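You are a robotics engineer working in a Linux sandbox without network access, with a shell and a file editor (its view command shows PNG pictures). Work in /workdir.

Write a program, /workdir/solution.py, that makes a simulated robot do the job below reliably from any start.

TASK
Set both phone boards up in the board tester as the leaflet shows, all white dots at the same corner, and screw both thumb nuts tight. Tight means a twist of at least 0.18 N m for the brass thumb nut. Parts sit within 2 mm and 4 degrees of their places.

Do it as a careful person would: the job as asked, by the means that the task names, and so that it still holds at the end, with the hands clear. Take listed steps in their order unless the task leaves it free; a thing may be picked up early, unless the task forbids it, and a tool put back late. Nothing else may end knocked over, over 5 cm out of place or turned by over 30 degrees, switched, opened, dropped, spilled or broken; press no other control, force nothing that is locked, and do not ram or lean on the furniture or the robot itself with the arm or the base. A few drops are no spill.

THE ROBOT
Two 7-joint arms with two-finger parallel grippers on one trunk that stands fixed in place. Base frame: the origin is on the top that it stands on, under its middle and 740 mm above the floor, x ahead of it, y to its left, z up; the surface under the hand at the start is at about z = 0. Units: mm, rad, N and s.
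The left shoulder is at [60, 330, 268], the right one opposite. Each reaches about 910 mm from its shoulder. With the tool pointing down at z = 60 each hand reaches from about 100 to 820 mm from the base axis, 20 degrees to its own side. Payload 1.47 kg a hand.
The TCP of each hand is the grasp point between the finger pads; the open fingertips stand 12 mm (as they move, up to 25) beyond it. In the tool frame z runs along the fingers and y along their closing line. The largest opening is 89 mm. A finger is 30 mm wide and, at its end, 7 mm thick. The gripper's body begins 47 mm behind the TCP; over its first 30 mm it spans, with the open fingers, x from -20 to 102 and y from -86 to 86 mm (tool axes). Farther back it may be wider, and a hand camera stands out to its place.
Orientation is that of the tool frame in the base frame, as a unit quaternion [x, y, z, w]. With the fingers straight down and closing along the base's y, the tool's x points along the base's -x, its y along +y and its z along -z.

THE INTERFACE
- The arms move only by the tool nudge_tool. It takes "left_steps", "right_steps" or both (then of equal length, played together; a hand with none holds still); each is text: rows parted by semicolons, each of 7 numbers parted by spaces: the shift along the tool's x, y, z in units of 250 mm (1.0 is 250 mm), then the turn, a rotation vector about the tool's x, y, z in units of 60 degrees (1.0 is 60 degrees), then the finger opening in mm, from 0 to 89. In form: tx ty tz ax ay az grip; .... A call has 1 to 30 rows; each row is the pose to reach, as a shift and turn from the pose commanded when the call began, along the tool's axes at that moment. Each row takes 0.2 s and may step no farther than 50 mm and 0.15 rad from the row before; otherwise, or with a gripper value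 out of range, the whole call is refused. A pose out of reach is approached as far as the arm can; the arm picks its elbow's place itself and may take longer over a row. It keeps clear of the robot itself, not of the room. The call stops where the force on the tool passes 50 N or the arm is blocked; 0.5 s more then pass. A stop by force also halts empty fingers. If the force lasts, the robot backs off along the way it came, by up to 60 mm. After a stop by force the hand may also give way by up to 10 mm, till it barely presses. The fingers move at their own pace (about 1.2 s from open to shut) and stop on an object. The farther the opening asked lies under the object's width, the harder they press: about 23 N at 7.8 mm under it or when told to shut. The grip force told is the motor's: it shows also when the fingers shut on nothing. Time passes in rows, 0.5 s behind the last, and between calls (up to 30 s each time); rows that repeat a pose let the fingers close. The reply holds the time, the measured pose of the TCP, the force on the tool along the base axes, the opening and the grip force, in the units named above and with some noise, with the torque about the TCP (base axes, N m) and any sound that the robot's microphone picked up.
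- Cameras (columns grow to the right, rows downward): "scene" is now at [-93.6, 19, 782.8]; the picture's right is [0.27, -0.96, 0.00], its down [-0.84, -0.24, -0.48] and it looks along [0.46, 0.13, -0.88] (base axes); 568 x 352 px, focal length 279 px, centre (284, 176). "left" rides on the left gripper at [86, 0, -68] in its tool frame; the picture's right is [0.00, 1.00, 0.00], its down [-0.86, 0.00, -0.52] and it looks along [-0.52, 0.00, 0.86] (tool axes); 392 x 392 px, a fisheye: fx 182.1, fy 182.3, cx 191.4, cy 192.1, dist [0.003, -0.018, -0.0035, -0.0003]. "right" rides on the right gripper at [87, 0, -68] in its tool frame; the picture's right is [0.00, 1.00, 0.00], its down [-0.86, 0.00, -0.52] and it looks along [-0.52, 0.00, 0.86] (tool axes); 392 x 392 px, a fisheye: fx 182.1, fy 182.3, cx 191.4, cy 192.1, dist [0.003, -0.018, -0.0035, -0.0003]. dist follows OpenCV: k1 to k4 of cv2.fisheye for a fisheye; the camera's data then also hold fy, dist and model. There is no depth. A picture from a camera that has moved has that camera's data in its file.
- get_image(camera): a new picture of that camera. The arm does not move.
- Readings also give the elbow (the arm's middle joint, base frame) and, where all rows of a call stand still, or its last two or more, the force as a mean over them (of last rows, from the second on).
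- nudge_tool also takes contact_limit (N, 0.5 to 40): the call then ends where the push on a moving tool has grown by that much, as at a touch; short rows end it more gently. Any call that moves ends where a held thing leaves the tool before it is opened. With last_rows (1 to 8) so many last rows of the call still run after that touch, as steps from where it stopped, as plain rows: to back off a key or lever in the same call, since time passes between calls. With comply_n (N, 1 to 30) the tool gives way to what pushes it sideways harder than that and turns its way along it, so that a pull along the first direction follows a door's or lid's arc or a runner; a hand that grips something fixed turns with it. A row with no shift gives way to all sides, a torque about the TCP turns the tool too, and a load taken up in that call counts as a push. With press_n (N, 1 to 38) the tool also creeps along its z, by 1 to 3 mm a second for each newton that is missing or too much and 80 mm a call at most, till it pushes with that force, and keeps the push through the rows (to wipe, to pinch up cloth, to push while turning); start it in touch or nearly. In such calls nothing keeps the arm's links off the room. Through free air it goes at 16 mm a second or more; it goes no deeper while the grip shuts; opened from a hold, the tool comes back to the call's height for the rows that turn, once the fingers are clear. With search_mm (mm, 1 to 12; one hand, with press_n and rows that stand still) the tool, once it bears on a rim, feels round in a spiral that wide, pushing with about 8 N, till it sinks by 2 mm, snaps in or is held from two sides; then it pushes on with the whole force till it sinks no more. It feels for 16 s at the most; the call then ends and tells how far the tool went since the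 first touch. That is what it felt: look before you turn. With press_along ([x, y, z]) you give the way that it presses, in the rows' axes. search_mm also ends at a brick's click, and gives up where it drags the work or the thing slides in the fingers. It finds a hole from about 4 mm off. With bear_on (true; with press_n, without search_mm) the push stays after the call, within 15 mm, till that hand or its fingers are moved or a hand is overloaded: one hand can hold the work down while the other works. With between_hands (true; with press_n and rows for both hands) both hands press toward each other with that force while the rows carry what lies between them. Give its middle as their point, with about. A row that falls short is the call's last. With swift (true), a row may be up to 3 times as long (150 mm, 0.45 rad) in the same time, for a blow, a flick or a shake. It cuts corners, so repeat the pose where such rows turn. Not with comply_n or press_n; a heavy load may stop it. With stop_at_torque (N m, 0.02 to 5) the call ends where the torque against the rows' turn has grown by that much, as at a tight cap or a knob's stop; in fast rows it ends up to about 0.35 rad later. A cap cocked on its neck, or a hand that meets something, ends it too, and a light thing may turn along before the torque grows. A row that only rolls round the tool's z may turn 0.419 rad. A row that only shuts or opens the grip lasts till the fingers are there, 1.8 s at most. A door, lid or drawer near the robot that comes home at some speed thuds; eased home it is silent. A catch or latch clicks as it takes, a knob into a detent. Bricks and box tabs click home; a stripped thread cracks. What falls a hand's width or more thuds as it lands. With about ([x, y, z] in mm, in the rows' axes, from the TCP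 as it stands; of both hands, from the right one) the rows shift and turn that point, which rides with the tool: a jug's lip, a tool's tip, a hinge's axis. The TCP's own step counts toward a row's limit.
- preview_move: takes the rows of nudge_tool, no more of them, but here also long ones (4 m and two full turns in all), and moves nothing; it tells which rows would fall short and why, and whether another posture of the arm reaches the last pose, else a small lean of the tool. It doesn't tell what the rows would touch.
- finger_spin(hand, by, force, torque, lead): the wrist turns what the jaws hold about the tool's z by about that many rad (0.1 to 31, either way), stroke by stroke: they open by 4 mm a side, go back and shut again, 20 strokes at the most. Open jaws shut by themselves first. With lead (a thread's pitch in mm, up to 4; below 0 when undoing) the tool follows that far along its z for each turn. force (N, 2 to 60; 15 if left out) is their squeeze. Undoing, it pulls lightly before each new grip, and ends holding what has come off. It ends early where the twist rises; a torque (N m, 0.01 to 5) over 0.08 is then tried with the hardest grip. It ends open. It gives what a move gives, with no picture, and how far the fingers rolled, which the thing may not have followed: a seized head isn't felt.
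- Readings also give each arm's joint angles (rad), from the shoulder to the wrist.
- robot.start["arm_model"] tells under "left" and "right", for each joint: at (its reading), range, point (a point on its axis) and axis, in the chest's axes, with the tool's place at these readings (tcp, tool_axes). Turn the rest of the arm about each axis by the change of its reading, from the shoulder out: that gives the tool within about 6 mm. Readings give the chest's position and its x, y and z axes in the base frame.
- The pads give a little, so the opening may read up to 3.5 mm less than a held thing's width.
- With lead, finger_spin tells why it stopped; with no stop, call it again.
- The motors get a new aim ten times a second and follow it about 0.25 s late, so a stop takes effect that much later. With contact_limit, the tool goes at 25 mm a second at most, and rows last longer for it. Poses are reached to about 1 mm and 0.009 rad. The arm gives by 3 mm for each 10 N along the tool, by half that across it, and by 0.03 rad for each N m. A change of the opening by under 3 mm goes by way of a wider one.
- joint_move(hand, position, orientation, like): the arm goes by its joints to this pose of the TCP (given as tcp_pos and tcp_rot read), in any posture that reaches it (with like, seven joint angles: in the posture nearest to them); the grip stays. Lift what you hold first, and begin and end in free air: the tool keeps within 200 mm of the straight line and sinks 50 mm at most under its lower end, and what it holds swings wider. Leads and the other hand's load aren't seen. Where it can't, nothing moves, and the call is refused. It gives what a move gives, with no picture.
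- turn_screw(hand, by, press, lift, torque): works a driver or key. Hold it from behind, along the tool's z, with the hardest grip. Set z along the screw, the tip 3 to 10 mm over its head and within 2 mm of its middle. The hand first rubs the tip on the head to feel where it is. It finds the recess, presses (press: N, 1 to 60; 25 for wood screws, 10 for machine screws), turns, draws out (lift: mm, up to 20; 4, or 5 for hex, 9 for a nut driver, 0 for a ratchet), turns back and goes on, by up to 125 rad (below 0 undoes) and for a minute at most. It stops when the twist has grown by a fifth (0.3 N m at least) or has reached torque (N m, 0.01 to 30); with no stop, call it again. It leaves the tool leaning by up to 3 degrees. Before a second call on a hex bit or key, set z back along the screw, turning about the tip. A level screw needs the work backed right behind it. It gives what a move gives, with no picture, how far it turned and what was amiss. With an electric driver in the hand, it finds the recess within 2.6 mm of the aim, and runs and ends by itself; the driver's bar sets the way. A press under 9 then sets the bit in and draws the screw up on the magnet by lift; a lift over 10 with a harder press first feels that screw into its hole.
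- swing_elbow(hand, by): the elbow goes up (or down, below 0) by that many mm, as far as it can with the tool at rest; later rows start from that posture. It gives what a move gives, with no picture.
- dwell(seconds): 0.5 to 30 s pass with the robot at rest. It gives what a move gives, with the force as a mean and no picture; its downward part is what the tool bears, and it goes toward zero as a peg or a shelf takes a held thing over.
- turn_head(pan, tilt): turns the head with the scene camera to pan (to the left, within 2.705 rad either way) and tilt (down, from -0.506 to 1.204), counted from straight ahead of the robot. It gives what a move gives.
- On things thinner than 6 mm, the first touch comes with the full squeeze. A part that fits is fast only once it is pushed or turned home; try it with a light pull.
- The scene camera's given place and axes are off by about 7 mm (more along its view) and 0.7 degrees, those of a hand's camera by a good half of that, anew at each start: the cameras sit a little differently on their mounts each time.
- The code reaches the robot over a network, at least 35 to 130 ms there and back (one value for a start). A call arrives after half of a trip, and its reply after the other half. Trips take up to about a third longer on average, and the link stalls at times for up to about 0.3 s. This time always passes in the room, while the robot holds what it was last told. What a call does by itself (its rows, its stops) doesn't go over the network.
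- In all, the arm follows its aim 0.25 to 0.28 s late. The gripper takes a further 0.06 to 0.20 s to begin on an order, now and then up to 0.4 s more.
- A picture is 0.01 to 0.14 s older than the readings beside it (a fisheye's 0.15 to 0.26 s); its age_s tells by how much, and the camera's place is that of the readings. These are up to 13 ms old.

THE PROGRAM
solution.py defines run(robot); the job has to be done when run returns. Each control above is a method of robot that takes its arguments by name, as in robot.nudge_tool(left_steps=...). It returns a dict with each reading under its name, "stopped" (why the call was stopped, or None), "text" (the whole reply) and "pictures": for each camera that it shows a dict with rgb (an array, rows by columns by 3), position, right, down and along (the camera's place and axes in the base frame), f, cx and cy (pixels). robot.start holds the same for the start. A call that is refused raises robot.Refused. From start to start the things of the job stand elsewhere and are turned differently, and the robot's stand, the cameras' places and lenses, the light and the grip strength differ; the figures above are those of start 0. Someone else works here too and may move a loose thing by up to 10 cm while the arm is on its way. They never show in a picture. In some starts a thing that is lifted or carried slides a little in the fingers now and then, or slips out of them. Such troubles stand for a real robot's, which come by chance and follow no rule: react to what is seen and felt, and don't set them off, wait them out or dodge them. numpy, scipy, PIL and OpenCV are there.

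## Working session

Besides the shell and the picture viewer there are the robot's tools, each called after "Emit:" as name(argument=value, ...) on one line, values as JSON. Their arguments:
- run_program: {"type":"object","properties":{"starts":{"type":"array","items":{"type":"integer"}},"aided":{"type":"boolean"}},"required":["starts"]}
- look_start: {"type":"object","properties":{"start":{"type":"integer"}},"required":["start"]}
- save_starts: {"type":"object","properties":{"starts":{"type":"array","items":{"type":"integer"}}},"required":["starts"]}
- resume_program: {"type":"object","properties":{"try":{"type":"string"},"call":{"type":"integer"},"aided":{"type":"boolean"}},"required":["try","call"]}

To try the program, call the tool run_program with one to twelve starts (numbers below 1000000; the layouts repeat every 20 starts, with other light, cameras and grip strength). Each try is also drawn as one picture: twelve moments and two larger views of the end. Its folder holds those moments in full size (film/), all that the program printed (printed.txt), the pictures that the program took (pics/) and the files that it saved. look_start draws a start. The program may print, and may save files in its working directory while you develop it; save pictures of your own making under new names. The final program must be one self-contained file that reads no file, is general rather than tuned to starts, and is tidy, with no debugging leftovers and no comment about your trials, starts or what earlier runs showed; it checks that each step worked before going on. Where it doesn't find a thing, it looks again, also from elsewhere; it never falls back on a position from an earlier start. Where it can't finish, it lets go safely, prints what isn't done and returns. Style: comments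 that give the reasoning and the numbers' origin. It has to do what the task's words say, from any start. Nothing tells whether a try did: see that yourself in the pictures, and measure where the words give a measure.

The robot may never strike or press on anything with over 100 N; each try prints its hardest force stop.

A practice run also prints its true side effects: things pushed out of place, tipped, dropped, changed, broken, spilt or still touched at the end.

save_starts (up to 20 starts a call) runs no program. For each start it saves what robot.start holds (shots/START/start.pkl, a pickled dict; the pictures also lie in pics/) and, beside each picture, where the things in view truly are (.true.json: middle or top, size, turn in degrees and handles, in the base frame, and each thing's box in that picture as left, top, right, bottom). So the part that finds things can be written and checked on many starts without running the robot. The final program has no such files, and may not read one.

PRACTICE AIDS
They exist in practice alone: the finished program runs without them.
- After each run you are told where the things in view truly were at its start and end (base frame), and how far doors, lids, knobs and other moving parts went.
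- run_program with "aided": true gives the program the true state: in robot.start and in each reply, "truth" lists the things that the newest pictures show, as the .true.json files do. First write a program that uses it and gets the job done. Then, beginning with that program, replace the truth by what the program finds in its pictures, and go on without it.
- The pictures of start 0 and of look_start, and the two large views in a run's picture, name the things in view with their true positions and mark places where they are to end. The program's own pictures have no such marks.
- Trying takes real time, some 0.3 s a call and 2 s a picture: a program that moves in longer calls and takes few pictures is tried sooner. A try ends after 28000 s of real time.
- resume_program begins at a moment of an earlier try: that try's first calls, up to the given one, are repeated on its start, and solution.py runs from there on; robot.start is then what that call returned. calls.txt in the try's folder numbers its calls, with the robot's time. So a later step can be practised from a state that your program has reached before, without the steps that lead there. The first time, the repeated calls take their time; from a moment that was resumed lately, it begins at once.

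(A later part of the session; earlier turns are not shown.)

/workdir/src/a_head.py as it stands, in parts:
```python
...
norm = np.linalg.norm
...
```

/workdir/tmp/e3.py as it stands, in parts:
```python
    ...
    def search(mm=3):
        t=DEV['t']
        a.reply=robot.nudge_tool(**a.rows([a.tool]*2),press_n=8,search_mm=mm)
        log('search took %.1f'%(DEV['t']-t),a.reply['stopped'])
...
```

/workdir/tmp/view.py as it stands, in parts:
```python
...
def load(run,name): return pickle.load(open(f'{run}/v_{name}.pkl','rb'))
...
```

```bash
cd /workdir && for d in runs/01[5-9]* runs/02*; do grep -A1 "SLIDE" $d/printed.txt | grep -v "^--" | paste - - | sed -E 's/ +/ /g' | awk -v d=$d '{print d, $0}' ; done | python3 -c "
import sys,re
import numpy as np
for l in sys.stdin:
    m=re.search(r'runs/(\S+) +(\S+) SLIDE (.*?) \[(\S+) (\S+) (\S+)\] yaw (\S+) tilt (\S+) q (\S+).*held says \[(\S+) (\S+) (\S+)\] yaw (\S+) tilt (\S+).*TRUE \[(\S+), (\S+)\] yaw (\S+) tilt (\S+) z \[(\S+), (\S+)\]',l)
    if not m: continue
    g=m.groups()
    sl=np.array(g[3:6],float); h=np.array(g[9:12],float); yaw=np.radians(float(g[12])); t=np.array(g[14:16],float)
    d=t-h[:2]; dx=d[0]*np.cos(yaw)+d[1]*np.sin(yaw); dy=-d[0]*np.sin(yaw)+d[1]*np.cos(yaw)
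    ht={'signal board':2.7,'logic board':2.7,'locating plate':9,'pin plate':9,'pressure plate':8,'thumb nut':15}[g[2]]
    dz=(float(g[18])+float(g[19]))/2-ht/2-h[2]
    if np.linalg.norm(sl)>1.0 or abs(dx)>1.3 or abs(dz)>1.2 or float(g[17])>1:
        print('%-12s %6s %-15s slide %s tilt %s q %s | err x %.1f y %.1f z %.1f true tilt %s'%(g[0],g[1],g[2],sl,g[7],g[8],dx,dy,dz,g[17]))
"; cat runs/01[5-9]*/printed.txt runs/02*/printed.txt | grep -c SLIDE
```

```text
017_start15   110.4 signal board    slide [-2.01  0.24 -0.  ] tilt 1.5 q 0.84 | err x -0.4 y -1.0 z 0.0 true tilt 0
017_start16    58.7 locating plate  slide [ 0.52  0.14 -0.92] tilt 0.0 q 0.91 | err x 0.5 y -0.9 z -0.1 true tilt 0
017_start16   124.7 signal board    slide [ 2.81  0.09 -2.45] tilt 0.9 q 0.88 | err x -0.2 y -0.5 z 0.0 true tilt 0
017_start16   132.3 signal board    slide [-0.09 -0.25 -0.01] tilt 0.0 q 0.68 | err x -2.0 y 0.1 z 3.4 true tilt 1
017_start16   222.0 pin plate       slide [ 0.46 -0.12 -0.98] tilt 0.4 q 0.86 | err x 0.6 y 0.3 z -0.3 true tilt 0
017_start16   392.4 pressure plate  slide [-0.87 -0.12 -0.63] tilt 0.0 q 0.85 | err x -1.1 y -0.5 z 0.1 true tilt 0
017_start17    52.8 locating plate  slide [-0.56  0.22  1.4 ] tilt 0.0 q 0.93 | err x -0.1 y -0.5 z 0.4 true tilt 0
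017_start17   101.1 signal board    slide [-2.62  0.16  0.  ] tilt 0.0 q 0.98 | err x -0.7 y -0.8 z 0.6 true tilt 0
017_start17   140.1 pin plate       slide [-0.58  0.22  1.13] tilt 0.0 q 0.99 | err x -0.2 y -0.7 z 0.3 true tilt 0
017_start17   145.1 pin plate       slide [-0.09 -0.03 -5.23] tilt 0.0 q 0.92 | err x -0.5 y -0.5 z -4.8 true tilt 0
017_start17   195.9 logic board     slide [-1.92  0.33  0.01] tilt 0.0 q 0.92 | err x -0.7 y -0.7 z 0.6 true tilt 0
017_start17   254.1 pressure plate  slide [-0.69  0.27  1.33] tilt 0.0 q 0.95 | err x -0.2 y -1.1 z 0.4 true tilt 0
017_start17   329.4 pressure plate  slide [ 0.71 -0.52  1.34] tilt 0.0 q 0.95 | err x 0.8 y -0.6 z 0.2 true tilt 0
017_start3     49.3 locating plate  slide [-1.85  0.77  0.76] tilt 0.0 q 0.99 | err x -2.3 y -0.9 z 0.4 true tilt 0
017_start3     54.8 locating plate  slide [ 0.03 -0.01 -0.03] tilt 0.1 q 0.97 | err x -1.8 y 0.3 z 0.5 true tilt 0
017_start3     97.1 signal board    slide [-3.27  0.62 -0.  ] tilt 0.0 q 0.87 | err x -2.3 y -0.2 z 0.3 true tilt 0
017_start3    103.5 signal board    slide [ 0.05  0.37 -0.02] tilt 0.0 q 0.82 | err x -1.4 y -0.2 z 0.6 true tilt 0
017_start3    145.2 pin plate       slide [-1.57  0.79  0.94] tilt 0.0 q 0.97 | err x -1.7 y -0.1 z 0.6 true tilt 0
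017_start3    151.0 pin plate       slide [ 0.06 -0.02 -0.01] tilt 0.1 q 0.94 | err x -1.8 y 0.3 z 0.9 true tilt 0
017_start3    198.7 logic board     slide [-2.63  0.73  0.01] tilt 0.0 q 1.00 | err x -2.3 y -0.6 z 0.1 true tilt 0
017_start3    204.9 logic board     slide [ 0.52  0.13 -0.01] tilt 0.0 q 0.94 | err x -1.7 y -0.3 z 0.2 true tilt 0
017_start3    240.6 pressure plate  slide [-2.26  0.77  0.59] tilt 0.0 q 0.96 | err x -2.5 y -0.5 z 0.4 true tilt 0
017_start3    246.1 pressure plate  slide [ 0.07  0.   -0.01] tilt 0.1 q 0.94 | err x -2.1 y -0.1 z 0.5 true tilt 0
018_start3     54.9 locating plate  slide [ 0.01  0.   -0.03] tilt 0.1 q 0.96 | err x -1.7 y -0.3 z 0.3 true tilt 0
018_start3    284.5 signal board    slide [-0.12  0.14 -0.01] tilt 0.1 q 0.92 | err x -1.5 y -0.4 z 0.1 true tilt 0
018_start3    502.9 pin plate       slide [ 0.09  0.1  -0.02] tilt 0.1 q 0.99 | err x 1.6 y -1.3 z 0.1 true tilt 0
020_start24    68.9 locating plate  slide [-0.48 -0.14 -0.6 ] tilt 0.3 q 0.95 | err x 2.3 y -0.2 z 0.9 true tilt 0
020_start24   116.1 signal board    slide [-0.01 -0.62 -0.05] tilt 0.0 q 0.98 | err x 2.0 y 0.4 z 0.1 true tilt 0
020_start24   178.6 pin plate       slide [-0.73 -0.28 -0.88] tilt 0.7 q 0.96 | err x 2.4 y -0.2 z 0.8 true tilt 0
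020_start24   226.5 logic board     slide [ 0.17  0.09 -0.02] tilt 0.0 q 0.85 | err x 1.8 y -0.7 z 0.6 true tilt 0
020_start24   286.4 pressure plate  slide [ 0.11 -0.01 -0.05] tilt 0.2 q 0.95 | err x 1.6 y 0.1 z -0.1 true tilt 0
020_start25    61.9 locating plate  slide [-0.01  0.02 -0.23] tilt 0.3 q 0.97 | err x 2.0 y 1.0 z 0.5 true tilt 0
020_start25   175.3 pin plate       slide [-0.02  0.12 -0.12] tilt 0.0 q 0.99 | err x 2.4 y 1.8 z 0.8 true tilt 0
020_start25   287.2 pressure plate  slide [ 0.18 -0.04 -0.42] tilt 0.0 q 0.91 | err x 1.5 y 0.9 z 0.6 true tilt 0
020_start25   383.1 thumb nut       slide [ 0.01 -0.01  0.  ] tilt 0.0 q 1.00 | err x -2.4 y -0.6 z 0.1 true tilt 0
020_start25   619.8 thumb nut       slide [ 0.03 -0.03 -0.  ] tilt 0.0 q 1.00 | err x -1.7 y -0.5 z 0.1 true tilt 0
020_start35   212.9 logic board     slide [ 0.13  0.1  -0.01] tilt 0.0 q 0.96 | err x -1.6 y 0.9 z 0.4 true tilt 0
020_start37   243.0 pressure plate  slide [-0.19  0.02 -0.83] tilt 0.8 q 0.82 | err x 1.6 y 0.9 z 1.3 true tilt 0
020_start37   323.5 thumb nut       slide [-0.01  0.01  0.  ] tilt 0.0 q 1.00 | err x 1.5 y -1.0 z -0.2 true tilt 0
021_start21   132.6 signal board    slide [-0.   -0.23 -0.  ] tilt 0.0 q 0.92 | err x -1.7 y 1.6 z 0.2 true tilt 0
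021_start21   200.0 pin plate       slide [ 0.02 -0.1  -0.02] tilt 0.1 q 0.93 | err x -1.7 y 0.8 z -0.1 true tilt 0
021_start26    62.9 locating plate  slide [-0.04 -0.01 -0.13] tilt 0.0 q 0.95 | err x -1.9 y 0.2 z 0.4 true tilt 0
021_start26   111.4 signal board    slide [-0.12  0.28 -0.01] tilt 0.0 q 0.92 | err x -1.6 y -0.5 z 1.0 true tilt 1
021_start26   172.7 pin plate       slide [-0.71 -0.   -1.13] tilt 0.4 q 0.89 | err x -1.1 y -0.2 z 1.9 true tilt 0
021_start26   228.3 logic board     slide [ 0.15  0.07 -0.  ] tilt 0.0 q 0.87 | err x -1.5 y -0.8 z 0.4 true tilt 0
021_start26   292.2 pressure plate  slide [-0.03 -0.03 -0.29] tilt 0.1 q 0.96 | err x -1.7 y -0.7 z 1.1 true tilt 0
021_start26   336.4 thumb nut       slide [-0.04 -0.08 -0.01] tilt 0.0 q 1.00 | err x -2.4 y 0.6 z 0.3 true tilt 0
021_start26   455.0 thumb nut       slide [ 0.05 -0.03 -0.01] tilt 0.0 q 0.97 | err x -1.4 y 0.7 z 0.2 true tilt 0
021_start27   302.6 pressure plate  slide [-0.17 -0.02 -0.39] tilt 0.0 q 0.91 | err x 1.6 y -0.1 z 0.8 true tilt 0
021_start28    68.1 locating plate  slide [ 0.02  0.02 -0.04] tilt 0.0 q 0.96 | err x -1.3 y 0.9 z 0.7 true tilt 1
021_start28   113.1 signal board    slide [ 1.48 -0.1   0.04] tilt 0.1 q 0.98 | err x -2.9 y 1.8 z -0.3 true tilt 1
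021_start35    66.2 locating plate  slide [ 0.03 -0.03 -0.03] tilt 0.0 q 0.97 | err x -1.7 y 0.5 z 0.1 true tilt 0
021_start35   237.8 logic board     slide [ 0.14  0.31 -0.  ] tilt 0.0 q 0.98 | err x -1.9 y 0.3 z 0.1 true tilt 0
021_start35   288.9 pressure plate  slide [-0.27 -0.01 -5.92] tilt 0.5 q 0.93 | err x -0.8 y 0.6 z 0.7 true tilt 1
021_start36    60.1 locating plate  slide [ 0.04 -0.01 -3.19] tilt 0.0 q 0.96 | err x 1.0 y 0.9 z 0.8 true tilt 1
021_start36   109.0 signal board    slide [-0.02 -0.    0.01] tilt 0.0 q 0.96 | err x 1.3 y 1.3 z 0.4 true tilt 2
021_start36   350.8 logic board     slide [-2.56 -0.44  0.03] tilt 0.0 q 0.94 | err x 3.4 y 0.9 z -2.5 true tilt 2
021_start36   603.5 thumb nut       slide [-0.1  -0.09 -0.01] tilt 0.0 q 1.00 | err x -1.3 y -0.3 z 0.2 true tilt 0
021_start36   801.6 thumb nut       slide [-1.05 -0.22  0.  ] tilt 0.0 q 0.50 | err x -0.9 y -0.1 z 5.2 true tilt 180
021_start36   845.2 thumb nut       slide [ 1.9  -0.62  0.  ] tilt 0.0 q 0.31 | err x -0.1 y -0.7 z 3.5 true tilt 180
021_start36   887.2 thumb nut       slide [0.2  0.09 0.  ] tilt 0.0 q 0.44 | err x -0.3 y -0.3 z 5.1 true tilt 180
021_start37   196.9 logic board     slide [-4.92 -0.39 -2.41] tilt 3.8 q 0.86 | err x 5.2 y 1.2 z 2.5 true tilt 0
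021_start37   561.8 thumb nut       slide [-0.02 -0.   -0.  ] tilt 0.0 q 1.00 | err x 2.4 y -1.0 z -0.3 true tilt 0
152
```

```bash
cd /workdir && awk '$1+0>=698 && $1+0<=850' runs/021_start36/printed.txt | cut -c1-250
```

```text
 698.9 #710 look 65 left [284.1 166.7 105.1] yaw 32.7 lean [-0.1 -0.2] j7 68 elbow z 553 
 698.9    best_fit thumb nut [283.07 165.55 48.98] yaw 151.03 tilt 0.0 q 0.90
 698.9 << nut height 2.98 TRUE [283.0, 165.0] yaw 15.0 tilt 0 z [49.0, 64.0]
 698.9 >> fetch_nut
 698.9    spot thumb nut ['0.71 [468. -78.]', '0.13 [416. -42.]', '0.12 [302. -50.]']
 698.9    spot thumb nut ['0.50 [470. -68.]', '0.12 [410.  82.]', '0.11 [416. -26.]', '0.10 [420. 338.]']
 698.9    spot thumb nut ['0.45 [462. -72.]', '0.14 [402.  72.]', '0.14 [408. -32.]', '0.12 [286.  66.]']
 702.9 #715 look 66 left [402.1 -99.2 99.1] yaw 24.0 lean [-0.   0.1] j7 80 elbow z 515 
 702.9    spot thumb nut ['0.81 [470. -78.]', '0.17 [340.  48.]', '0.15 [340. -48.]', '0.14 [416.  48.]']
 707.4 #720 look 67 left [471.4 -77.8 90.4] yaw -62.2 lean [0.2 0.1] j7 -8 elbow z 495 
 707.4    fit_nut [470.47 -80.67 1.29] yaw 0.23 tilt 13.8 axis [-0.03  0.24  0.97] misfit 0.0206 TRUE [469.0, -78.0] yaw 34.0 tilt 0 z [0.0, 15.0]
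 707.4    fit_edges thumb nut [469.90 -77.92 0.09] yaw 0.00 tilt 0.0 q 0.95 n 83 TRUE [469.0, -78.0] yaw 34.0 tilt 0 z [0.0, 15.0] 
 707.4    fit_edges thumb nut [469.89 -77.90 0.00] yaw 0.00 tilt 0.0 q 0.95 n 83 TRUE [469.0, -78.0] yaw 34.0 tilt 0 z [0.0, 15.0] 
 709.2 >> take thumb nut  
 710.7   grip 36.0 gap 35.6 force 0.0 F [0.2, 0.5, 0.2] z 90.4
 715.5 #728   approach in 4 calls miss [-0.19 -0.1   0.18] rot [ 0.1  -0.06 -0.16]
 718.3 #729   feel from [-0.19 -0.1  15.83] free miss [ 0.01 -0.3  -0.57] rot [ 0.26 -0.02 -0.16] z 30.6 F [-0.9, 0.3, 0.0] gap 35.6
 720.5   settle in 3 calls miss [-0.19 -0.7   0.18]
 722.2   grip 18.0 gap 26.2 force 24.8 F [0.8, -0.3, -0.1] z 31.9
 722.9 #735 look 68 left [470.8 -78.7 32.1] yaw -59.6 lean [-0.1  0.2] j7 -5 elbow z 473 
 722.9    best_fit thumb nut [470.08 -77.80 0.22] yaw -59.90 tilt 0.1 q 1.00
 722.9    note held says [470.56 -78.24 0.22] yaw -59.90 tilt 0.1 bias [-0.62  0.19 -0.01] TRUE [470.0, -78.0] yaw 34.0 tilt 0 z [0.0, 15.0]
 724.6 << fetch_nut True
 724.6 >> put_nut 48.0
 729.8 #742 look 69 left [173.9 163.4 102.0] yaw 28.4 lean [-0.3  0.2] j7 67 elbow z 480 
 729.8    measure_held thumb nut [173.04 162.54 70.08] yaw 28.18 tilt 0.2 q 1.00 n 36 TRUE [173.0, 162.0] yaw 122.0 tilt 0 z [70.0, 85.0] 
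 729.8 SLIDE thumb nut [-0.06 0.00 -0.01] yaw 0.00 tilt 0.0 q 1.00
 729.8    follow held says [173.49 163.01 70.08] yaw 28.18 tilt 0.2 bias [-0.62  0.19 -0.01] TRUE [173.0, 162.0] yaw 122.0 tilt 0 z [70.0, 85.0]
 729.8    fit_edges tester base [240.96 188.65 -0.16] yaw 151.02 tilt 0.0 q 0.91 n 113 TRUE [241.0, 188.0] yaw 151.0 tilt 0 z [0.0, 58.0] 
 734.8 #747   approach in 4 calls miss [ 0.25 -0.34  4.16] rot [ 0.22 -0.06  0.17]
 736.5 #748   feel from [ 0.    0.   18.16] TOUCH miss [-0.5   0.4  17.16] rot [-0.17  0.19 -0.03] z 94.9 F [0.1, 0.0, -0.2] gap 26.2
 750.2 #750   feel from [ 0.    0.   16.96] TOUCH miss [ 0.    0.   16.96] rot [-0.  0.  0.] z 94.7 F [0.0, 0.1, 0.2] gap 26.2
 762.8 SETBACK the thumb nut does not go onto its post
 762.8 >> recover
 763.5 >> put_back
 767.4 #755 TEXT ['heard: thud', 'stopped in row 16 (left hand): the held thing left the tool; the commanded pose is now the measured one']
 767.4 SETBACK the left arm stopped: stopped in row 16 (left hand): the held thing left the tool; the commanded pose is now the measured one
 767.4 >> recover
 768.5   grip 29.5 gap 29.4 force 0.1 F [-0.7, 1.2, -0.2] z 141.5
 770.5   grip 89.0 gap 88.8 force 0.2 F [-0.1, 0.7, -0.6] z 141.4
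 770.5 >> fetch_nut
 772.9 #762 look 70 left [388.4 5.0 99.9] yaw -44.7 lean [0.  0.1] j7 6 elbow z 546 
 772.9    spot thumb nut ['0.50 [369.6   6.5]', '0.15 [307.6 -49.5]', '0.14 [411.6  66.5]', '0.14 [417.6 -41.5]']
 775.3 #767 look 71 left [324.8 56.6 99.5] yaw -46.4 lean [ 0.1 -0.3] j7 -3 elbow z 564 
 775.3    spot thumb nut ['0.69 [369.6   6.5]', '0.18 [291.6  58.5]', '0.15 [293.6  28.5]', '0.14 [405.6  68.5]']
 777.8 #772 look 72 left [370.8 6.1 91.3] yaw -46.3 lean [-0.   0.2] j7 5 elbow z 547 
 777.8    fit_nut [370.91 4.22 6.77] yaw 0.42 tilt 9.8 axis [-0.13  0.11  0.99] misfit 0.0484 TRUE [368.0, 5.0] yaw -64.0 tilt 180 z [9.0, 24.0]
 777.8    fit_edges thumb nut [368.69 5.56 3.62] yaw 0.00 tilt 0.0 q 0.80 n 70 TRUE [368.0, 5.0] yaw -64.0 tilt 180 z [9.0, 24.0] 
 781.0 >> take thumb nut  
 782.5   grip 36.0 gap 36.2 force 0.1 F [0.2, 0.8, -0.6] z 89.9
 787.2 #780   approach in 4 calls miss [0.61 0.04 1.37] rot [-0.26 -0.22  0.02]
 790.1 #781   feel from [ 0.61  0.04 17.01] free miss [-0.89 -0.36 -0.59] rot [0.09 0.07 0.02] z 34.2 F [-0.3, 0.8, 1.0] gap 36.2
 790.9   settle in 1 calls miss [ 0.41  0.24 -0.23]
 792.5   grip 18.0 gap 25.8 force 24.5 F [0.2, 0.3, -0.8] z 35.4
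 793.3 #785 look 73 left [369.6 5.3 35.8] yaw -99.9 lean [-0.  -0.1] j7 -41 elbow z 530 
 793.3    best_fit thumb nut [369.80 6.49 4.16] yaw -99.95 tilt 0.0 q 0.44
 793.3    note held says [369.56 5.31 4.01] yaw -99.95 tilt 0.0 bias [0. 0. 0.] TRUE [369.0, 6.0] yaw -63.0 tilt 180 z [9.0, 24.0]
 795.0 << fetch_nut True
 795.0 >> put_nut 48.0
 801.6 #793 look 74 left [171.8 162.6 103.6] yaw 28.5 lean [-0.  -0.2] j7 59 elbow z 456 
 801.6    measure_held thumb nut [170.95 161.89 71.80] yaw 28.48 tilt 0.1 q 0.50 n 18 TRUE [171.0, 162.0] yaw 65.0 tilt 180 z [77.0, 92.0] 
 801.6 SLIDE thumb nut [-1.05 -0.22 0.00] yaw -0.00 tilt 0.0 q 0.50
 801.6    follow held says [171.76 162.58 71.80] yaw 28.48 tilt 0.1 bias [0. 0. 0.] TRUE [171.0, 162.0] yaw 65.0 tilt 180 z [77.0, 92.0]
 801.6 SETBACK the thumb nut is not in the hand as it should be
 801.6 >> recover
 801.6 >> put_back
 811.5 #799   approach in 2 calls miss [0.17 0.32 0.4 ] rot [0.09 0.07 0.16]
 814.0 #800   feel from [ 0.17  0.32 16.4 ] TOUCH miss [-0.13 -0.28  4.  ] rot [0.09 0.07 0.16] z 35.4 F [-0.4, -0.1, 0.1] gap 25.2
 815.0   grip 36.0 gap 35.5 force 0.0 F [-0.5, -0.2, 0.2] z 35.3
 818.2   grip 89.0 gap 88.9 force 0.1 F [-0.8, 0.2, -0.1] z 99.9
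 818.2 >> fetch_nut
 820.6 #808 look 75 left [368.6 76.7 100.1] yaw -98.2 lean [0.3 0.2] j7 -60 elbow z 559 
 820.6    spot thumb nut ['0.70 [370.53   5.31]', '0.18 [288.53  57.31]', '0.16 [404.53  69.31]', '0.14 [292.53  31.31]']
 823.0 #813 look 76 left [371.9 6.0 90.1] yaw -98.2 lean [-0.1 -0.2] j7 -47 elbow z 550 
 823.0    fit_nut [369.40 3.69 6.41] yaw 0.06 tilt 9.3 axis [-0.01  0.16  0.99] misfit 0.0377 TRUE [369.0, 5.0] yaw -56.0 tilt 180 z [9.0, 24.0]
 823.0    fit_edges thumb nut [369.05 5.85 3.23] yaw -0.00 tilt 0.0 q 0.80 n 70 TRUE [369.0, 5.0] yaw -56.0 tilt 180 z [9.0, 24.0] 
 825.0 >> take thumb nut  
 826.6   grip 36.0 gap 35.6 force 0.1 F [0.2, 0.2, 0.9] z 89.9
 831.4 #821   approach in 4 calls miss [-0.05  0.25  0.55] rot [ 0.07 -0.09 -0.14]
 834.1 #822   feel from [-0.05  0.25 16.2 ] free miss [-0.35 -0.15 -0.7 ] rot [ 0.07 -0.09  0.34] z 33.7 F [0.3, -0.2, -0.7] gap 35.6
 834.9   settle in 1 calls miss [-0.25 -0.25 -0.35]
 836.6   grip 18.0 gap 25.4 force 21.1 F [0.2, -0.4, -0.1] z 34.6
 837.3 #826 look 77 left [369.6 5.7 34.5] yaw -100.0 lean [ 0.2 -0. ] j7 -44 elbow z 535 
 837.3    best_fit thumb nut [369.72 6.42 3.72] yaw -99.91 tilt 0.1 q 0.41
 837.3    note held says [369.72 6.00 3.17] yaw -99.91 tilt 0.0 bias [0. 0. 0.] TRUE [369.0, 5.0] yaw -56.0 tilt 180 z [9.0, 24.0]
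 839.0 << fetch_nut True
 839.0 >> put_nut 48.0
 845.2 #834 look 78 left [172.0 161.6 102.9] yaw 28.5 lean [0.3 0.1] j7 60 elbow z 461 
 845.2    measure_held thumb nut [173.75 162.00 71.49] yaw 28.64 tilt 0.1 q 0.31 n 10 TRUE [172.0, 161.0] yaw 73.0 tilt 180 z [75.0, 90.0] 
 845.2 SLIDE thumb nut [1.90 -0.62 0.00] yaw 0.00 tilt 0.0 q 0.31
 845.2    follow held says [171.78 161.64 71.49] yaw 28.64 tilt 0.1 bias [0. 0. 0.] TRUE [172.0, 161.0] yaw 73.0 tilt 180 z [75.0, 90.0]
 845.2 SETBACK the thumb nut is not in the hand as it should be
 845.2 >> recover
 845.2 >> put_back
```

```bash
cd /workdir && awk '$1+0>=185 && $1+0<=300' runs/021_start37/printed.txt | grep -E "SLIDE|note|follow|look|OFF|measure|feel|press_home|best_fit|SETB" | cut -c1-200
```

```text
 186.8 #180   feel from [-0.19  0.55 15.53] free miss [ 0.81 -0.05  0.13] rot [-0.08 -0.08  0.24] z 35.8 F [0.0, 0.1, 0.0] gap 35.6
 191.7 #186 look 18 left [289.3 -35.8 35.9] yaw -95.2 lean [0.1 0.1] j7 -33 elbow z 541 
 191.7    best_fit logic board [289.40 -30.35 16.60] yaw -95.17 tilt 7.7 q 0.67
 191.7    note held says [289.42 -35.37 16.80] yaw -95.22 tilt 0.1 bias [0. 0. 0.] TRUE [290.0, -36.0] yaw -95.0 tilt 0 z [17.0, 20.0]
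 196.9 #191 look 19 left [351.3 165.3 101.2] yaw -117.8 lean [-0.1  0.1] j7 -88 elbow z 565 
 196.9    measure_held logic board [353.38 170.18 79.66] yaw -117.90 tilt 3.6 q 0.86 n 43 TRUE [352.0, 165.0] yaw -118.0 tilt 0 z [82.0, 85.0] 
 196.9 SLIDE logic board [-4.92 -0.39 -2.41] yaw -0.11 tilt 3.8 q 0.86
 196.9    follow held says [353.38 170.18 79.66] yaw -117.90 tilt 3.6 bias [0. 0. 0.] TRUE [352.0, 165.0] yaw -118.0 tilt 0 z [82.0, 85.0]
 205.0 #197   feel from [-0.14  0.14  7.48] TOUCH miss [ 0.06 -0.06  5.28] rot [-0.17 -0.12 -0.43] z 64.6 F [-0.9, -0.5, 1.8] gap 25.9
 211.3 #206 look 20 left [352.8 166.8 100.3] yaw -117.6 lean [-0.1 -0.2] j7 -88 elbow z 564 
 211.3 OFF logic board [-0.14 -0.07 -0.00] yaw -0.32 tilt 0.0 q 0.55  TRUE [333.0, 127.0] yaw -118.0 tilt 4 z [35.0, 43.0]
 211.3    measure logic board [332.45 127.15 37.96] yaw -117.99 tilt 4.4 q 0.97 n 84 TRUE [333.0, 127.0] yaw -118.0 tilt 4 z [35.0, 43.0] 
 211.3 >> press_home logic board  
 219.7 #211   feel from [-0.05  0.25 11.96] TOUCH miss [ 0.55 -0.25  6.46] rot [ 0.1   0.06 -0.16] z 66.0 F [0.6, -0.7, 0.6] gap 4.2
 227.1 << press_home False
 229.4 #220 look 21 left [352.7 166.9 99.7] yaw -117.9 lean [0.2 0.2] j7 -89 elbow z 564 
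 229.4 OFF logic board [2.76 -0.52 0.00] yaw -0.18 tilt 0.0 q 0.69  TRUE [334.0, 130.0] yaw -118.0 tilt 4 z [35.0, 42.0]
 229.4    measure logic board [332.71 129.98 38.10] yaw -117.80 tilt 4.9 q 0.90 n 78 TRUE [334.0, 130.0] yaw -118.0 tilt 4 z [35.0, 42.0] 
 229.4 >> press_home logic board  
 237.9 #225   feel from [ 0.49 -0.28 11.86] TOUCH miss [ 0.69 -0.18  5.76] rot [ 0.26  0.02 -0.09] z 65.3 F [-0.9, -0.5, 1.0] gap 2.8
 244.4 << press_home False
 246.9 #234 look 22 left [352.7 165.7 99.7] yaw -117.7 lean [0. 0.] j7 -88 elbow z 564 
 246.9 OFF logic board [1.51 -0.53 0.00] yaw -0.07 tilt 0.0 q 0.67  TRUE [334.0, 132.0] yaw -118.0 tilt 4 z [35.0, 42.0]
 246.9 >> press_home logic board  
 254.5 #239   feel from [ 0.85 -0.1  12.56] TOUCH miss [ 0.45 -0.5   5.96] rot [-0.06  0.1   0.36] z 65.5 F [0.2, 0.1, -0.2] gap 3.9
 260.3 << press_home False
 262.7 #248 look 23 left [352.4 166.3 99.6] yaw -117.7 lean [-0.1  0.2] j7 -88 elbow z 565 
 262.7 OFF logic board [1.39 -0.54 0.00] yaw -0.12 tilt 0.0 q 0.74  TRUE [334.0, 132.0] yaw -118.0 tilt 4 z [35.0, 42.0]
 262.7 >> press_home logic board  
 270.2 #253   feel from [-0.42  0.31 12.16] TOUCH miss [-0.22  0.01  6.16] rot [-0.16  0.04 -0.45] z 65.7 F [0.1, -0.3, 1.0] gap 3.6
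 275.9 << press_home False
 275.9 SETBACK the logic board is not in its place
 280.0 #266 look 24 left [362.0 181.5 100.8] yaw -118.2 lean [0.1 0.1] j7 -91 elbow z 564 
 280.0    measure logic board [334.35 132.28 36.16] yaw -117.69 tilt 0.0 q 0.84 n 81 TRUE [335.0, 132.0] yaw -118.0 tilt 0 z [35.0, 38.0] 
 280.0 >> second_look  logic board  
 282.8 #273 look 25 left [333.3 134.2 101.3] yaw -117.7 lean [0.1 0.1] j7 -83 elbow z 566 
 282.8    measure logic board [334.25 132.20 36.42] yaw -117.52 tilt 0.0 q 0.84 n 142 TRUE [335.0, 132.0] yaw -118.0 tilt 0 z [35.0, 38.0] 
 285.7 #279 look 26 left [353.4 165.0 99.8] yaw -117.7 lean [0.1 0. ] j7 -88 elbow z 562 
 285.7 OFF logic board [0.23 -0.29 0.00] yaw 0.24 tilt 0.0 q 0.66  TRUE [335.0, 132.0] yaw -118.0 tilt 0 z [35.0, 38.0]
 285.7 >> press_home logic board  
 293.5 #284   feel from [-0.24  0.57 12.16] TOUCH miss [ 0.86 -0.33  3.46] rot [ 0.22 -0.14 -0.14] z 63.0 F [-0.7, 0.7, 0.4] gap 2.9
 296.7 << press_home True
```

```bash
cd /workdir && cat tmp/lib.py tmp/sv.py; python3 - <<'E'
import pickle
for n in (64,69,74):
    d=pickle.load(open('runs/021_start36/v_%03d.pkl'%n,'rb'))
    print(n)
    for t in d['truth']: print('  ',t['name'],t['centre'],t['yaw'],t['tilt'],t['foot_top_z'])
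E
sed -n '744,753p' runs/021_start36/calls.txt | cut -c1-400; python3 tmp/sv.py 021_start36 60 64 69 74
```

```text
import pickle, json, sys, time, glob
exec(open('/workdir/src/a_head.py').read()+open('/workdir/src/b_vision.py').read())
np.set_printoptions(precision=2,suppress=True,linewidth=170)
L=json.load(open('/workdir/tmp/layouts.json'))
MOUNT=np.eye(4); MOUNT[:3,:3]=np.array([[0,1,0],[-0.8567,0,-0.5157],[-0.5157,0,0.8567]]).T; MOUNT[:3,3]=[86,0,-68]
def mont(ims, cols):
    ims=list(ims); rows=[]
    while len(ims)%cols: ims.append(np.zeros_like(ims[0]))
    for i in range(0,len(ims),cols): rows.append(np.hstack(ims[i:i+cols]))
    return np.vstack(rows)
def desc(T): return '[%.2f %.2f %.2f] yaw %.2f tilt %.1f'%(*T[:3,3],np.degrees(yaw_of(T)),np.degrees(tilt_of(T)))
def loadv(run,n):
    d=pickle.load(open(glob.glob(f'/workdir/runs/{run}*/v_{n:03d}.pkl')[0],'rb'))
    v=View(d['pic'],d['mount'],d['correction'],d['gap']); v.truth=d.get('truth'); return v
def crop(v,c=None,half=100,size=640):
    c=np.array([191,170.]) if c is None else v.project(np.array(c,float))
    s=size/2/half; M=np.array([[s,0,size/2-c[0]*s],[0,s,size/2-c[1]*s]])
    return cv2.warpAffine(v.lens['rgb'][...,::-1].copy(),M,(size,size),flags=cv2.INTER_CUBIC)
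from lib import *
# sv.py run half n1 n2 ...
run=sys.argv[1]; half=int(sys.argv[2]); ns=[int(a) for a in sys.argv[3:]]
size=640 if len(ns)<=6 else 480
cv2.imwrite('/workdir/tmp/a.png',mont([crop(loadv(run,n),None,half,size) for n in ns],min(len(ns),3 if len(ns)<=6 else 4)))
64
   tester base [241.0, 188.0, 29.0] 151.0 0 [0.0, 58.0]
   locating plate [241.0, 188.0, 25.0] 151.0 0 [20.0, 29.0]
   signal board [241.0, 188.0, 28.0] 151.0 0 [26.0, 29.0]
   pin plate [241.0, 189.0, 34.0] 151.0 0 [29.0, 38.0]
   logic board [241.0, 189.0, 37.0] 151.0 0 [35.0, 38.0]
   pressure plate [241.0, 189.0, 42.0] 151.0 0 [38.0, 46.0]
   brass thumb nut [283.0, 165.0, 57.0] 15.0 0 [49.0, 64.0]
   brass thumb nut [469.0, -78.0, 8.0] 34.0 0 [0.0, 15.0]
   board rest [352.0, 11.0, 9.0] -85.0 0 [0.0, 17.0]
   plate rest [305.0, 394.0, 9.0] -87.0 0 [0.0, 17.0]
   board tester leaflet [586.0, 255.0, 133.0] -94.0 0 [0.0, 265.0]
69
   tester base [241.0, 188.0, 29.0] 151.0 0 [0.0, 58.0]
   locating plate [241.0, 188.0, 25.0] 151.0 0 [20.0, 29.0]
   signal board [241.0, 188.0, 28.0] 151.0 0 [26.0, 29.0]
   pin plate [241.0, 189.0, 34.0] 151.0 0 [29.0, 38.0]
   logic board [241.0, 189.0, 37.0] 151.0 0 [35.0, 38.0]
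   pressure plate [241.0, 189.0, 42.0] 151.0 0 [38.0, 46.0]
   brass thumb nut [283.0, 165.0, 57.0] 15.0 0 [49.0, 64.0]
   brass thumb nut [173.0, 162.0, 78.0] 122.0 0 [70.0, 85.0]
   board rest [352.0, 11.0, 9.0] -85.0 0 [0.0, 17.0]
   plate rest [305.0, 394.0, 9.0] -87.0 0 [0.0, 17.0]
   board tester leaflet [586.0, 255.0, 133.0] -94.0 0 [0.0, 265.0]
74
   tester base [241.0, 188.0, 29.0] 151.0 0 [0.0, 58.0]
   locating plate [241.0, 188.0, 25.0] 151.0 0 [20.0, 29.0]
   signal board [241.0, 188.0, 28.0] 151.0 0 [26.0, 29.0]
   pin plate [241.0, 189.0, 34.0] 151.0 0 [29.0, 38.0]
   logic board [241.0, 189.0, 37.0] 151.0 0 [35.0, 38.0]
   pressure plate [241.0, 189.0, 42.0] 151.0 0 [38.0, 46.0]
   brass thumb nut [283.0, 165.0, 57.0] 15.0 0 [49.0, 64.0]
   brass thumb nut [171.0, 162.0, 85.0] 65.0 180 [77.0, 92.0]
   board rest [351.0, 12.0, 9.0] -85.0 0 [0.0, 17.0]
   plate rest [305.0, 394.0, 9.0] -87.0 0 [0.0, 17.0]
   board tester leaflet [586.0, 255.0, 133.0] -94.0 0 [0.0, 265.0]sed: can't read runs/021_start36/calls.txt: No such file or directory
```

```bash
cd /workdir && ls runs/021_start36 | grep -v "^v_" ; ls runs/021_start35 | grep -v "^v_"; for d in runs/02*; do echo $d; grep -A12 ">> put_nut" $d/printed.txt | grep -E "put_nut|approach|feel|TEXT" | cut -c1-200; done
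```

```text
pics
printed.txt
solution.py
calls.txt
film
film.png
pics
printed.txt
solution.py
runs/020_start24
 325.7 >> put_nut -48.0
 335.9 #317   approach in 4 calls miss [-0.2   0.08  0.2 ] rot [ 0.09 -0.22  0.15]
 337.8 #318   feel from [ 0.   0.  14.2] TOUCH miss [ 0.6 -0.3  6. ] rot [ 0. -0.  0.] z 83.8 F [0.2, 0.4, -0.1] gap 25.5
 352.6 #319 TEXT ['the left tool went since the first touch: [-3.4, 2.3, -2.2]', 'stopped in row 2 (left hand): it sank and bears again, or is held from two sides; the commanded pose is now the measur
 568.1 >> put_nut 48.0
 576.8 #401   approach in 4 calls miss [-0.17  0.89 -0.52] rot [-0.02  0.41 -0.09]
 578.7 #402   feel from [ 0.    0.   13.48] TOUCH miss [ 0.2  -1.3   7.28] rot [0.  0.  0.1] z 84.8 F [-0.6, -0.2, 0.6] gap 25.7
 587.7 #403 TEXT ['the left tool went since the first touch: [-1.6, -0.9, -1.2]', 'stopped in row 2 (left hand): it sank and bears again, or is held from two sides; the commanded pose is now the measu
runs/020_start25
 379.8 >> put_nut -48.0
 388.0 #363   approach in 4 calls miss [-0.1  -0.25  0.54] rot [-0.19  0.04  0.27]
 389.7 #364   feel from [ 0.    0.   14.54] TOUCH miss [-0.3   0.1   6.64] rot [ 0.   -0.   -0.14] z 83.8 F [0.2, 0.5, 0.8] gap 25.2
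 400.1 #365 TEXT ['the left tool went since the first touch: [-1.1, 1.5, -3.2]', 'stopped in row 2 (left hand): it sank and bears again, or is held from two sides; the commanded pose is now the measur
 616.8 >> put_nut 48.0
 624.6 #450   approach in 4 calls miss [-1.53  0.01  0.4 ] rot [-0.25 -0.2   0.12]
 626.7 #451   feel from [ 0.   0.  14.4] TOUCH miss [ 0.7 -0.3  6.8] rot [0. 0. 0.] z 84.8 F [0.2, 0.8, 0.5] gap 25.2
 641.3 #452 TEXT ['the left tool went since the first touch: [1.3, 0.1, -2.4]', 'stopped in row 2 (left hand): it sank and bears again, or is held from two sides; the commanded pose is now the measure
runs/020_start35
 305.1 >> put_nut -48.0
 317.1 #324   approach in 4 calls miss [-0.36 -0.76 -0.16] rot [ 0.08  0.15 -0.01]
 318.3 #325   feel from [ 0.    0.   13.84] TOUCH miss [ 0.1  -0.1  11.74] rot [-0.  0. -0.] z 89.6 F [0.0, 0.0, 0.0] gap 25.5
 326.4 #326 TEXT ['the left tool went since the first touch: [-1.0, -0.9, -3.6]', 'stopped in row 2 (left hand): it sank and bears again, or is held from two sides; the commanded pose is now the measu
 668.3 >> put_nut 48.0
 677.4 #515   approach in 4 calls miss [0.42 0.27 0.56] rot [-0.09  0.03 -0.16]
 679.0 #516   feel from [ 0.    0.   14.56] TOUCH miss [ 0.2  -0.1  10.16] rot [-0.  0. -0.] z 87.8 F [-0.4, 0.4, 0.6] gap 25.4
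 681.3 #517 TEXT ['the left tool went since the first touch: [-0.4, 0.8, -5.8]', 'stopped in row 2 (left hand): it sank and bears again, or is held from two sides; the commanded pose is now the measur
runs/020_start37
 316.8 >> put_nut -48.0
 328.7 #331   approach in 4 calls miss [ 0.05 -0.24 -0.33] rot [-0.29 -0.11 -0.05]
 330.4 #332   feel from [ 0.    0.   13.67] TOUCH miss [ 0.4  -0.5   9.77] rot [0.11 0.04 0.  ] z 87.9 F [1.0, 0.5, -0.3] gap 25.2
 338.1 #333 TEXT ['the left tool went since the first touch: [0.4, 1.7, -4.0]', 'stopped in row 2 (left hand): it sank and bears again, or is held from two sides; the commanded pose is now the measure
runs/021_start21
 354.4 >> put_nut -48.0
 359.0 #328 TEXT ['stopped in row 15 (left hand): the held thing left the tool; the commanded pose is now the measured one']
 387.1 >> put_nut -48.0
 398.8 #372   approach in 4 calls miss [ 0.44 -0.55  0.4 ] rot [-0.11  0.2  -0.27]
 400.5 #373   feel from [ 0.   0.  14.4] TOUCH miss [-0.1  0.9  9.3] rot [ 0.11  0.03 -0.  ] z 87.9 F [0.2, 0.6, -0.6] gap 26.0
 406.5 #374 TEXT ['the left tool went since the first touch: [-1.7, -0.4, -0.6]', 'stopped in row 2 (left hand): it sank and bears again, or is held from two sides; the commanded pose is now the measu
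 511.5 >> put_nut 48.0
 519.8 #424   approach in 4 calls miss [-0.06 -0.63 -0.33] rot [0.24 0.11 0.14]
 521.5 #425   feel from [ 0.    0.   13.67] TOUCH miss [ 0.8   0.   10.37] rot [ 0.  0. -0.] z 88.3 F [-0.2, 1.0, 0.6] gap 25.7
 529.7 #426 TEXT ['the left tool went since the first touch: [-0.3, 1.2, -5.0]', 'stopped in row 2 (left hand): it sank and bears again, or is held from two sides; the commanded pose is now the measur
runs/021_start22
 369.7 >> put_nut -48.0
 382.2 #341   approach in 4 calls miss [-0.21  0.3  -0.82] rot [-0.   -0.02  0.05]
 384.1 #342   feel from [ 0.    0.   13.18] TOUCH miss [-0.2  -0.6   5.98] rot [0. 0. 0.] z 83.9 F [0.0, -0.7, 1.3] gap 25.8
 391.7 #343 TEXT ['the left tool went since the first touch: [0.6, 0.0, -2.0]', 'stopped in row 2 (left hand): it sank and bears again, or is held from two sides; the commanded pose is now the measure
 495.9 >> put_nut 48.0
 505.9 #393   approach in 4 calls miss [-0.52 -0.75  0.58] rot [-0.02  0.11 -0.11]
 507.3 #394   feel from [ 0.    0.   14.58] TOUCH miss [ 0.4  -0.1  11.08] rot [ 0.  0. -0.] z 89.5 F [1.0, 0.4, 1.0] gap 25.4
 512.6 #395 TEXT ['the left tool went since the first touch: [1.6, 1.1, -6.1]', 'stopped in row 2 (left hand): it sank and bears again, or is held from two sides; the commanded pose is now the measure
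runs/021_start26
 331.9 >> put_nut -48.0
 341.4 #332   approach in 4 calls miss [-0.36  1.    0.5 ] rot [-0.14 -0.06 -0.16]
 343.0 #333   feel from [ 0.   0.  14.5] TOUCH miss [ 0.1 -1.6 10.4] rot [0.11 0.05 0.  ] z 88.5 F [-1.6, 0.8, -0.4] gap 25.6
 348.1 #334 TEXT ['the left tool went since the first touch: [-0.8, 0.4, -6.5]', 'stopped in row 2 (left hand): it sank and bears again, or is held from two sides; the commanded pose is now the measur
 451.1 >> put_nut 48.0
 461.3 #382   approach in 4 calls miss [ 1.06 -0.28  0.46] rot [ 0.22  0.05 -0.17]
 462.8 #383   feel from [ 0.    0.   14.46] TOUCH miss [ 0.7   0.1  11.46] rot [-0.    0.    0.15] z 89.5 F [0.0, -0.9, -0.4] gap 25.1
 466.9 #384 TEXT ['the left tool went since the first touch: [-2.2, 1.9, -5.8]', 'stopped in row 2 (left hand): it sank and bears again, or is held from two sides; the commanded pose is now the measur
runs/021_start27
 351.7 >> put_nut -48.0
 362.0 #400   approach in 4 calls miss [0.72 1.13 0.1 ] rot [ 0.12  0.07 -0.08]
 363.8 #401   feel from [ 0.   0.  14.1] TOUCH miss [-1.1 -1.2  9.1] rot [-0.11 -0.03 -0.11] z 87.2 F [0.5, -0.7, -0.2] gap 25.9
 379.0 #402 TEXT ['the left tool went since the first touch: [-0.4, 0.4, -4.1]', 'stopped in row 2 (left hand): it sank and bears again, or is held from two sides; the commanded pose is now the measur
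 488.2 >> put_nut 48.0
 502.2 #452   approach in 4 calls miss [-0.05 -0.9  -0.3 ] rot [ 0.1  -0.09  0.05]
 504.3 #453   feel from [ 0.   0.  13.7] TOUCH miss [ 0.  -0.6  6.6] rot [-0.11 -0.03 -0.  ] z 84.2 F [0.3, 0.1, 0.5] gap 25.4
 513.9 #454 TEXT ['the left tool went since the first touch: [0.1, 0.4, -2.7]', 'stopped in row 2 (left hand): it sank and bears again, or is held from two sides; the commanded pose is now the measure
runs/021_start28
 387.9 >> put_nut -48.0
 390.2 #377 TEXT ['stopped in row 9 (left hand): the held thing left the tool; the commanded pose is now the measured one']
 417.3 >> put_nut -48.0
 425.0 #421   approach in 4 calls miss [ 0.01 -0.09  0.31] rot [-0.1  -0.02  0.13]
 426.5 #422   feel from [ 0.    0.   14.31] TOUCH miss [0.1  0.1  9.81] rot [-0.08 -0.14  0.  ] z 87.2 F [-0.8, 0.6, -0.9] gap 26.0
 435.2 #423 TEXT ['the left tool went since the first touch: [-0.4, -0.2, -3.3]', 'stopped in row 2 (left hand): it sank and bears again, or is held from two sides; the commanded pose is now the measu
 553.2 >> put_nut 48.0
 565.2 #493   approach in 4 calls miss [0.48 0.71 0.89] rot [ 0.05  0.12 -0.09]
 567.1 #494   feel from [ 0.    0.   14.89] TOUCH miss [-0.1  -0.3   6.19] rot [-0. -0.  0.] z 84.0 F [0.4, 0.2, 0.2] gap 25.0
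 575.7 #495 TEXT ['the left tool went since the first touch: [3.1, 2.4, -4.7]', 'stopped in row 2 (left hand): it sank and bears again, or is held from two sides; the commanded pose is now the measure
runs/021_start35
 330.6 >> put_nut -48.0
 342.4 #350   approach in 4 calls miss [-0.58  0.81 -0.74] rot [ 0.23  0.07 -0.15]
 344.3 #351   feel from [ 0.    0.   13.26] TOUCH miss [0.4  0.3  6.36] rot [ 0.04 -0.11 -0.  ] z 84.9 F [2.0, -0.6, 1.1] gap 25.2
 351.8 #352 TEXT ['the left tool went since the first touch: [-0.3, 0.8, -5.0]', 'stopped in row 2 (left hand): it sank and bears again, or is held from two sides; the commanded pose is now the measur
 490.5 >> put_nut 48.0
 499.4 #434   approach in 4 calls miss [ 0.4  -0.64  0.14] rot [ 0.28 -0.07  0.08]
 501.0 #435   feel from [ 0.    0.   14.14] TOUCH miss [-0.5  -0.1  11.44] rot [ 0.03 -0.11 -0.  ] z 88.7 F [-1.1, 0.8, 0.8] gap 25.3
 503.3 #436 TEXT ['the left tool went since the first touch: [-0.2, 0.8, -5.5]', 'stopped in row 2 (left hand): it sank and bears again, or is held from two sides; the commanded pose is now the measur
runs/021_start36
 599.4 >> put_nut -48.0
 607.9 #694   approach in 4 calls miss [-0.12 -0.17  0.1 ] rot [0.02 0.09 0.18]
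 609.9 #695   feel from [ 0.   0.  14.1] TOUCH miss [-0.1 -0.1  5.8] rot [0.   0.   0.11] z 84.5 F [0.1, -0.6, 0.6] gap 25.4
 618.3 #696 TEXT ['the left tool went since the first touch: [0.4, 0.6, -4.2]', 'stopped in row 2 (left hand): it sank and bears again, or is held from two sides; the commanded pose is now the measure
 724.6 >> put_nut 48.0
 734.8 #747   approach in 4 calls miss [ 0.25 -0.34  4.16] rot [ 0.22 -0.06  0.17]
 736.5 #748   feel from [ 0.    0.   18.16] TOUCH miss [-0.5   0.4  17.16] rot [-0.17  0.19 -0.03] z 94.9 F [0.1, 0.0, -0.2] gap 26.2
 750.2 #750   feel from [ 0.    0.   16.96] TOUCH miss [ 0.    0.   16.96] rot [-0.  0.  0.] z 94.7 F [0.0, 0.1, 0.2] gap 26.2
 795.0 >> put_nut 48.0
 811.5 #799   approach in 2 calls miss [0.17 0.32 0.4 ] rot [0.09 0.07 0.16]
 814.0 #800   feel from [ 0.17  0.32 16.4 ] TOUCH miss [-0.13 -0.28  4.  ] rot [0.09 0.07 0.16] z 35.4 F [-0.4, -0.1, 0.1] gap 25.2
 839.0 >> put_nut 48.0
 855.1 #840   approach in 2 calls miss [0.17 0.12 0.4 ] rot [-0.09 -0.07 -0.09]
 856.9 #841   feel from [ 0.17  0.12 16.4 ] TOUCH miss [ 0.17 -0.08  8.8 ] rot [-0.09 -0.07 -0.09] z 39.4 F [0.4, -1.0, 0.7] gap 25.4
 881.1 >> put_nut 48.0
 896.9 #880   approach in 2 calls miss [-0.58  0.39 -0.  ] rot [-0.16  0.01 -0.  ]
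 899.6 #881   feel from [-0.58  0.39 16.  ] TOUCH miss [ 0.32 -0.11  3.9 ] rot [-0.16  0.01 -0.  ] z 35.4 F [-0.5, 0.2, 0.3] gap 25.2
 924.7 >> put_nut 48.0
runs/021_start37
 393.8 >> put_nut -48.0
 405.7 #404   approach in 4 calls miss [-0.51  0.54  0.29] rot [-0.2   0.1   0.18]
 407.8 #405   feel from [ 0.    0.   14.29] TOUCH miss [ 1.1  -0.7   6.09] rot [ 0.11  0.04 -0.  ] z 83.6 F [0.6, 0.7, -0.6] gap 25.1
 415.4 #406 TEXT ['the left tool went since the first touch: [-0.7, -0.4, -2.3]', 'stopped in row 2 (left hand): it sank and bears again, or is held from two sides; the commanded pose is now the measu
 557.8 >> put_nut 48.0
 566.5 #486   approach in 4 calls miss [-0.2   0.42  0.51] rot [-0.2  -0.17 -0.18]
 568.6 #487   feel from [ 0.    0.   14.51] TOUCH miss [ 0.2  -0.5   6.01] rot [ 0. -0. -0.] z 84.2 F [-0.5, -0.3, 0.6] gap 25.0
 576.1 #488 TEXT ['the left tool went since the first touch: [-0.4, 0.1, -2.2]', 'stopped in row 2 (left hand): it sank and bears again, or is held from two sides; the commanded pose is now the measur
```

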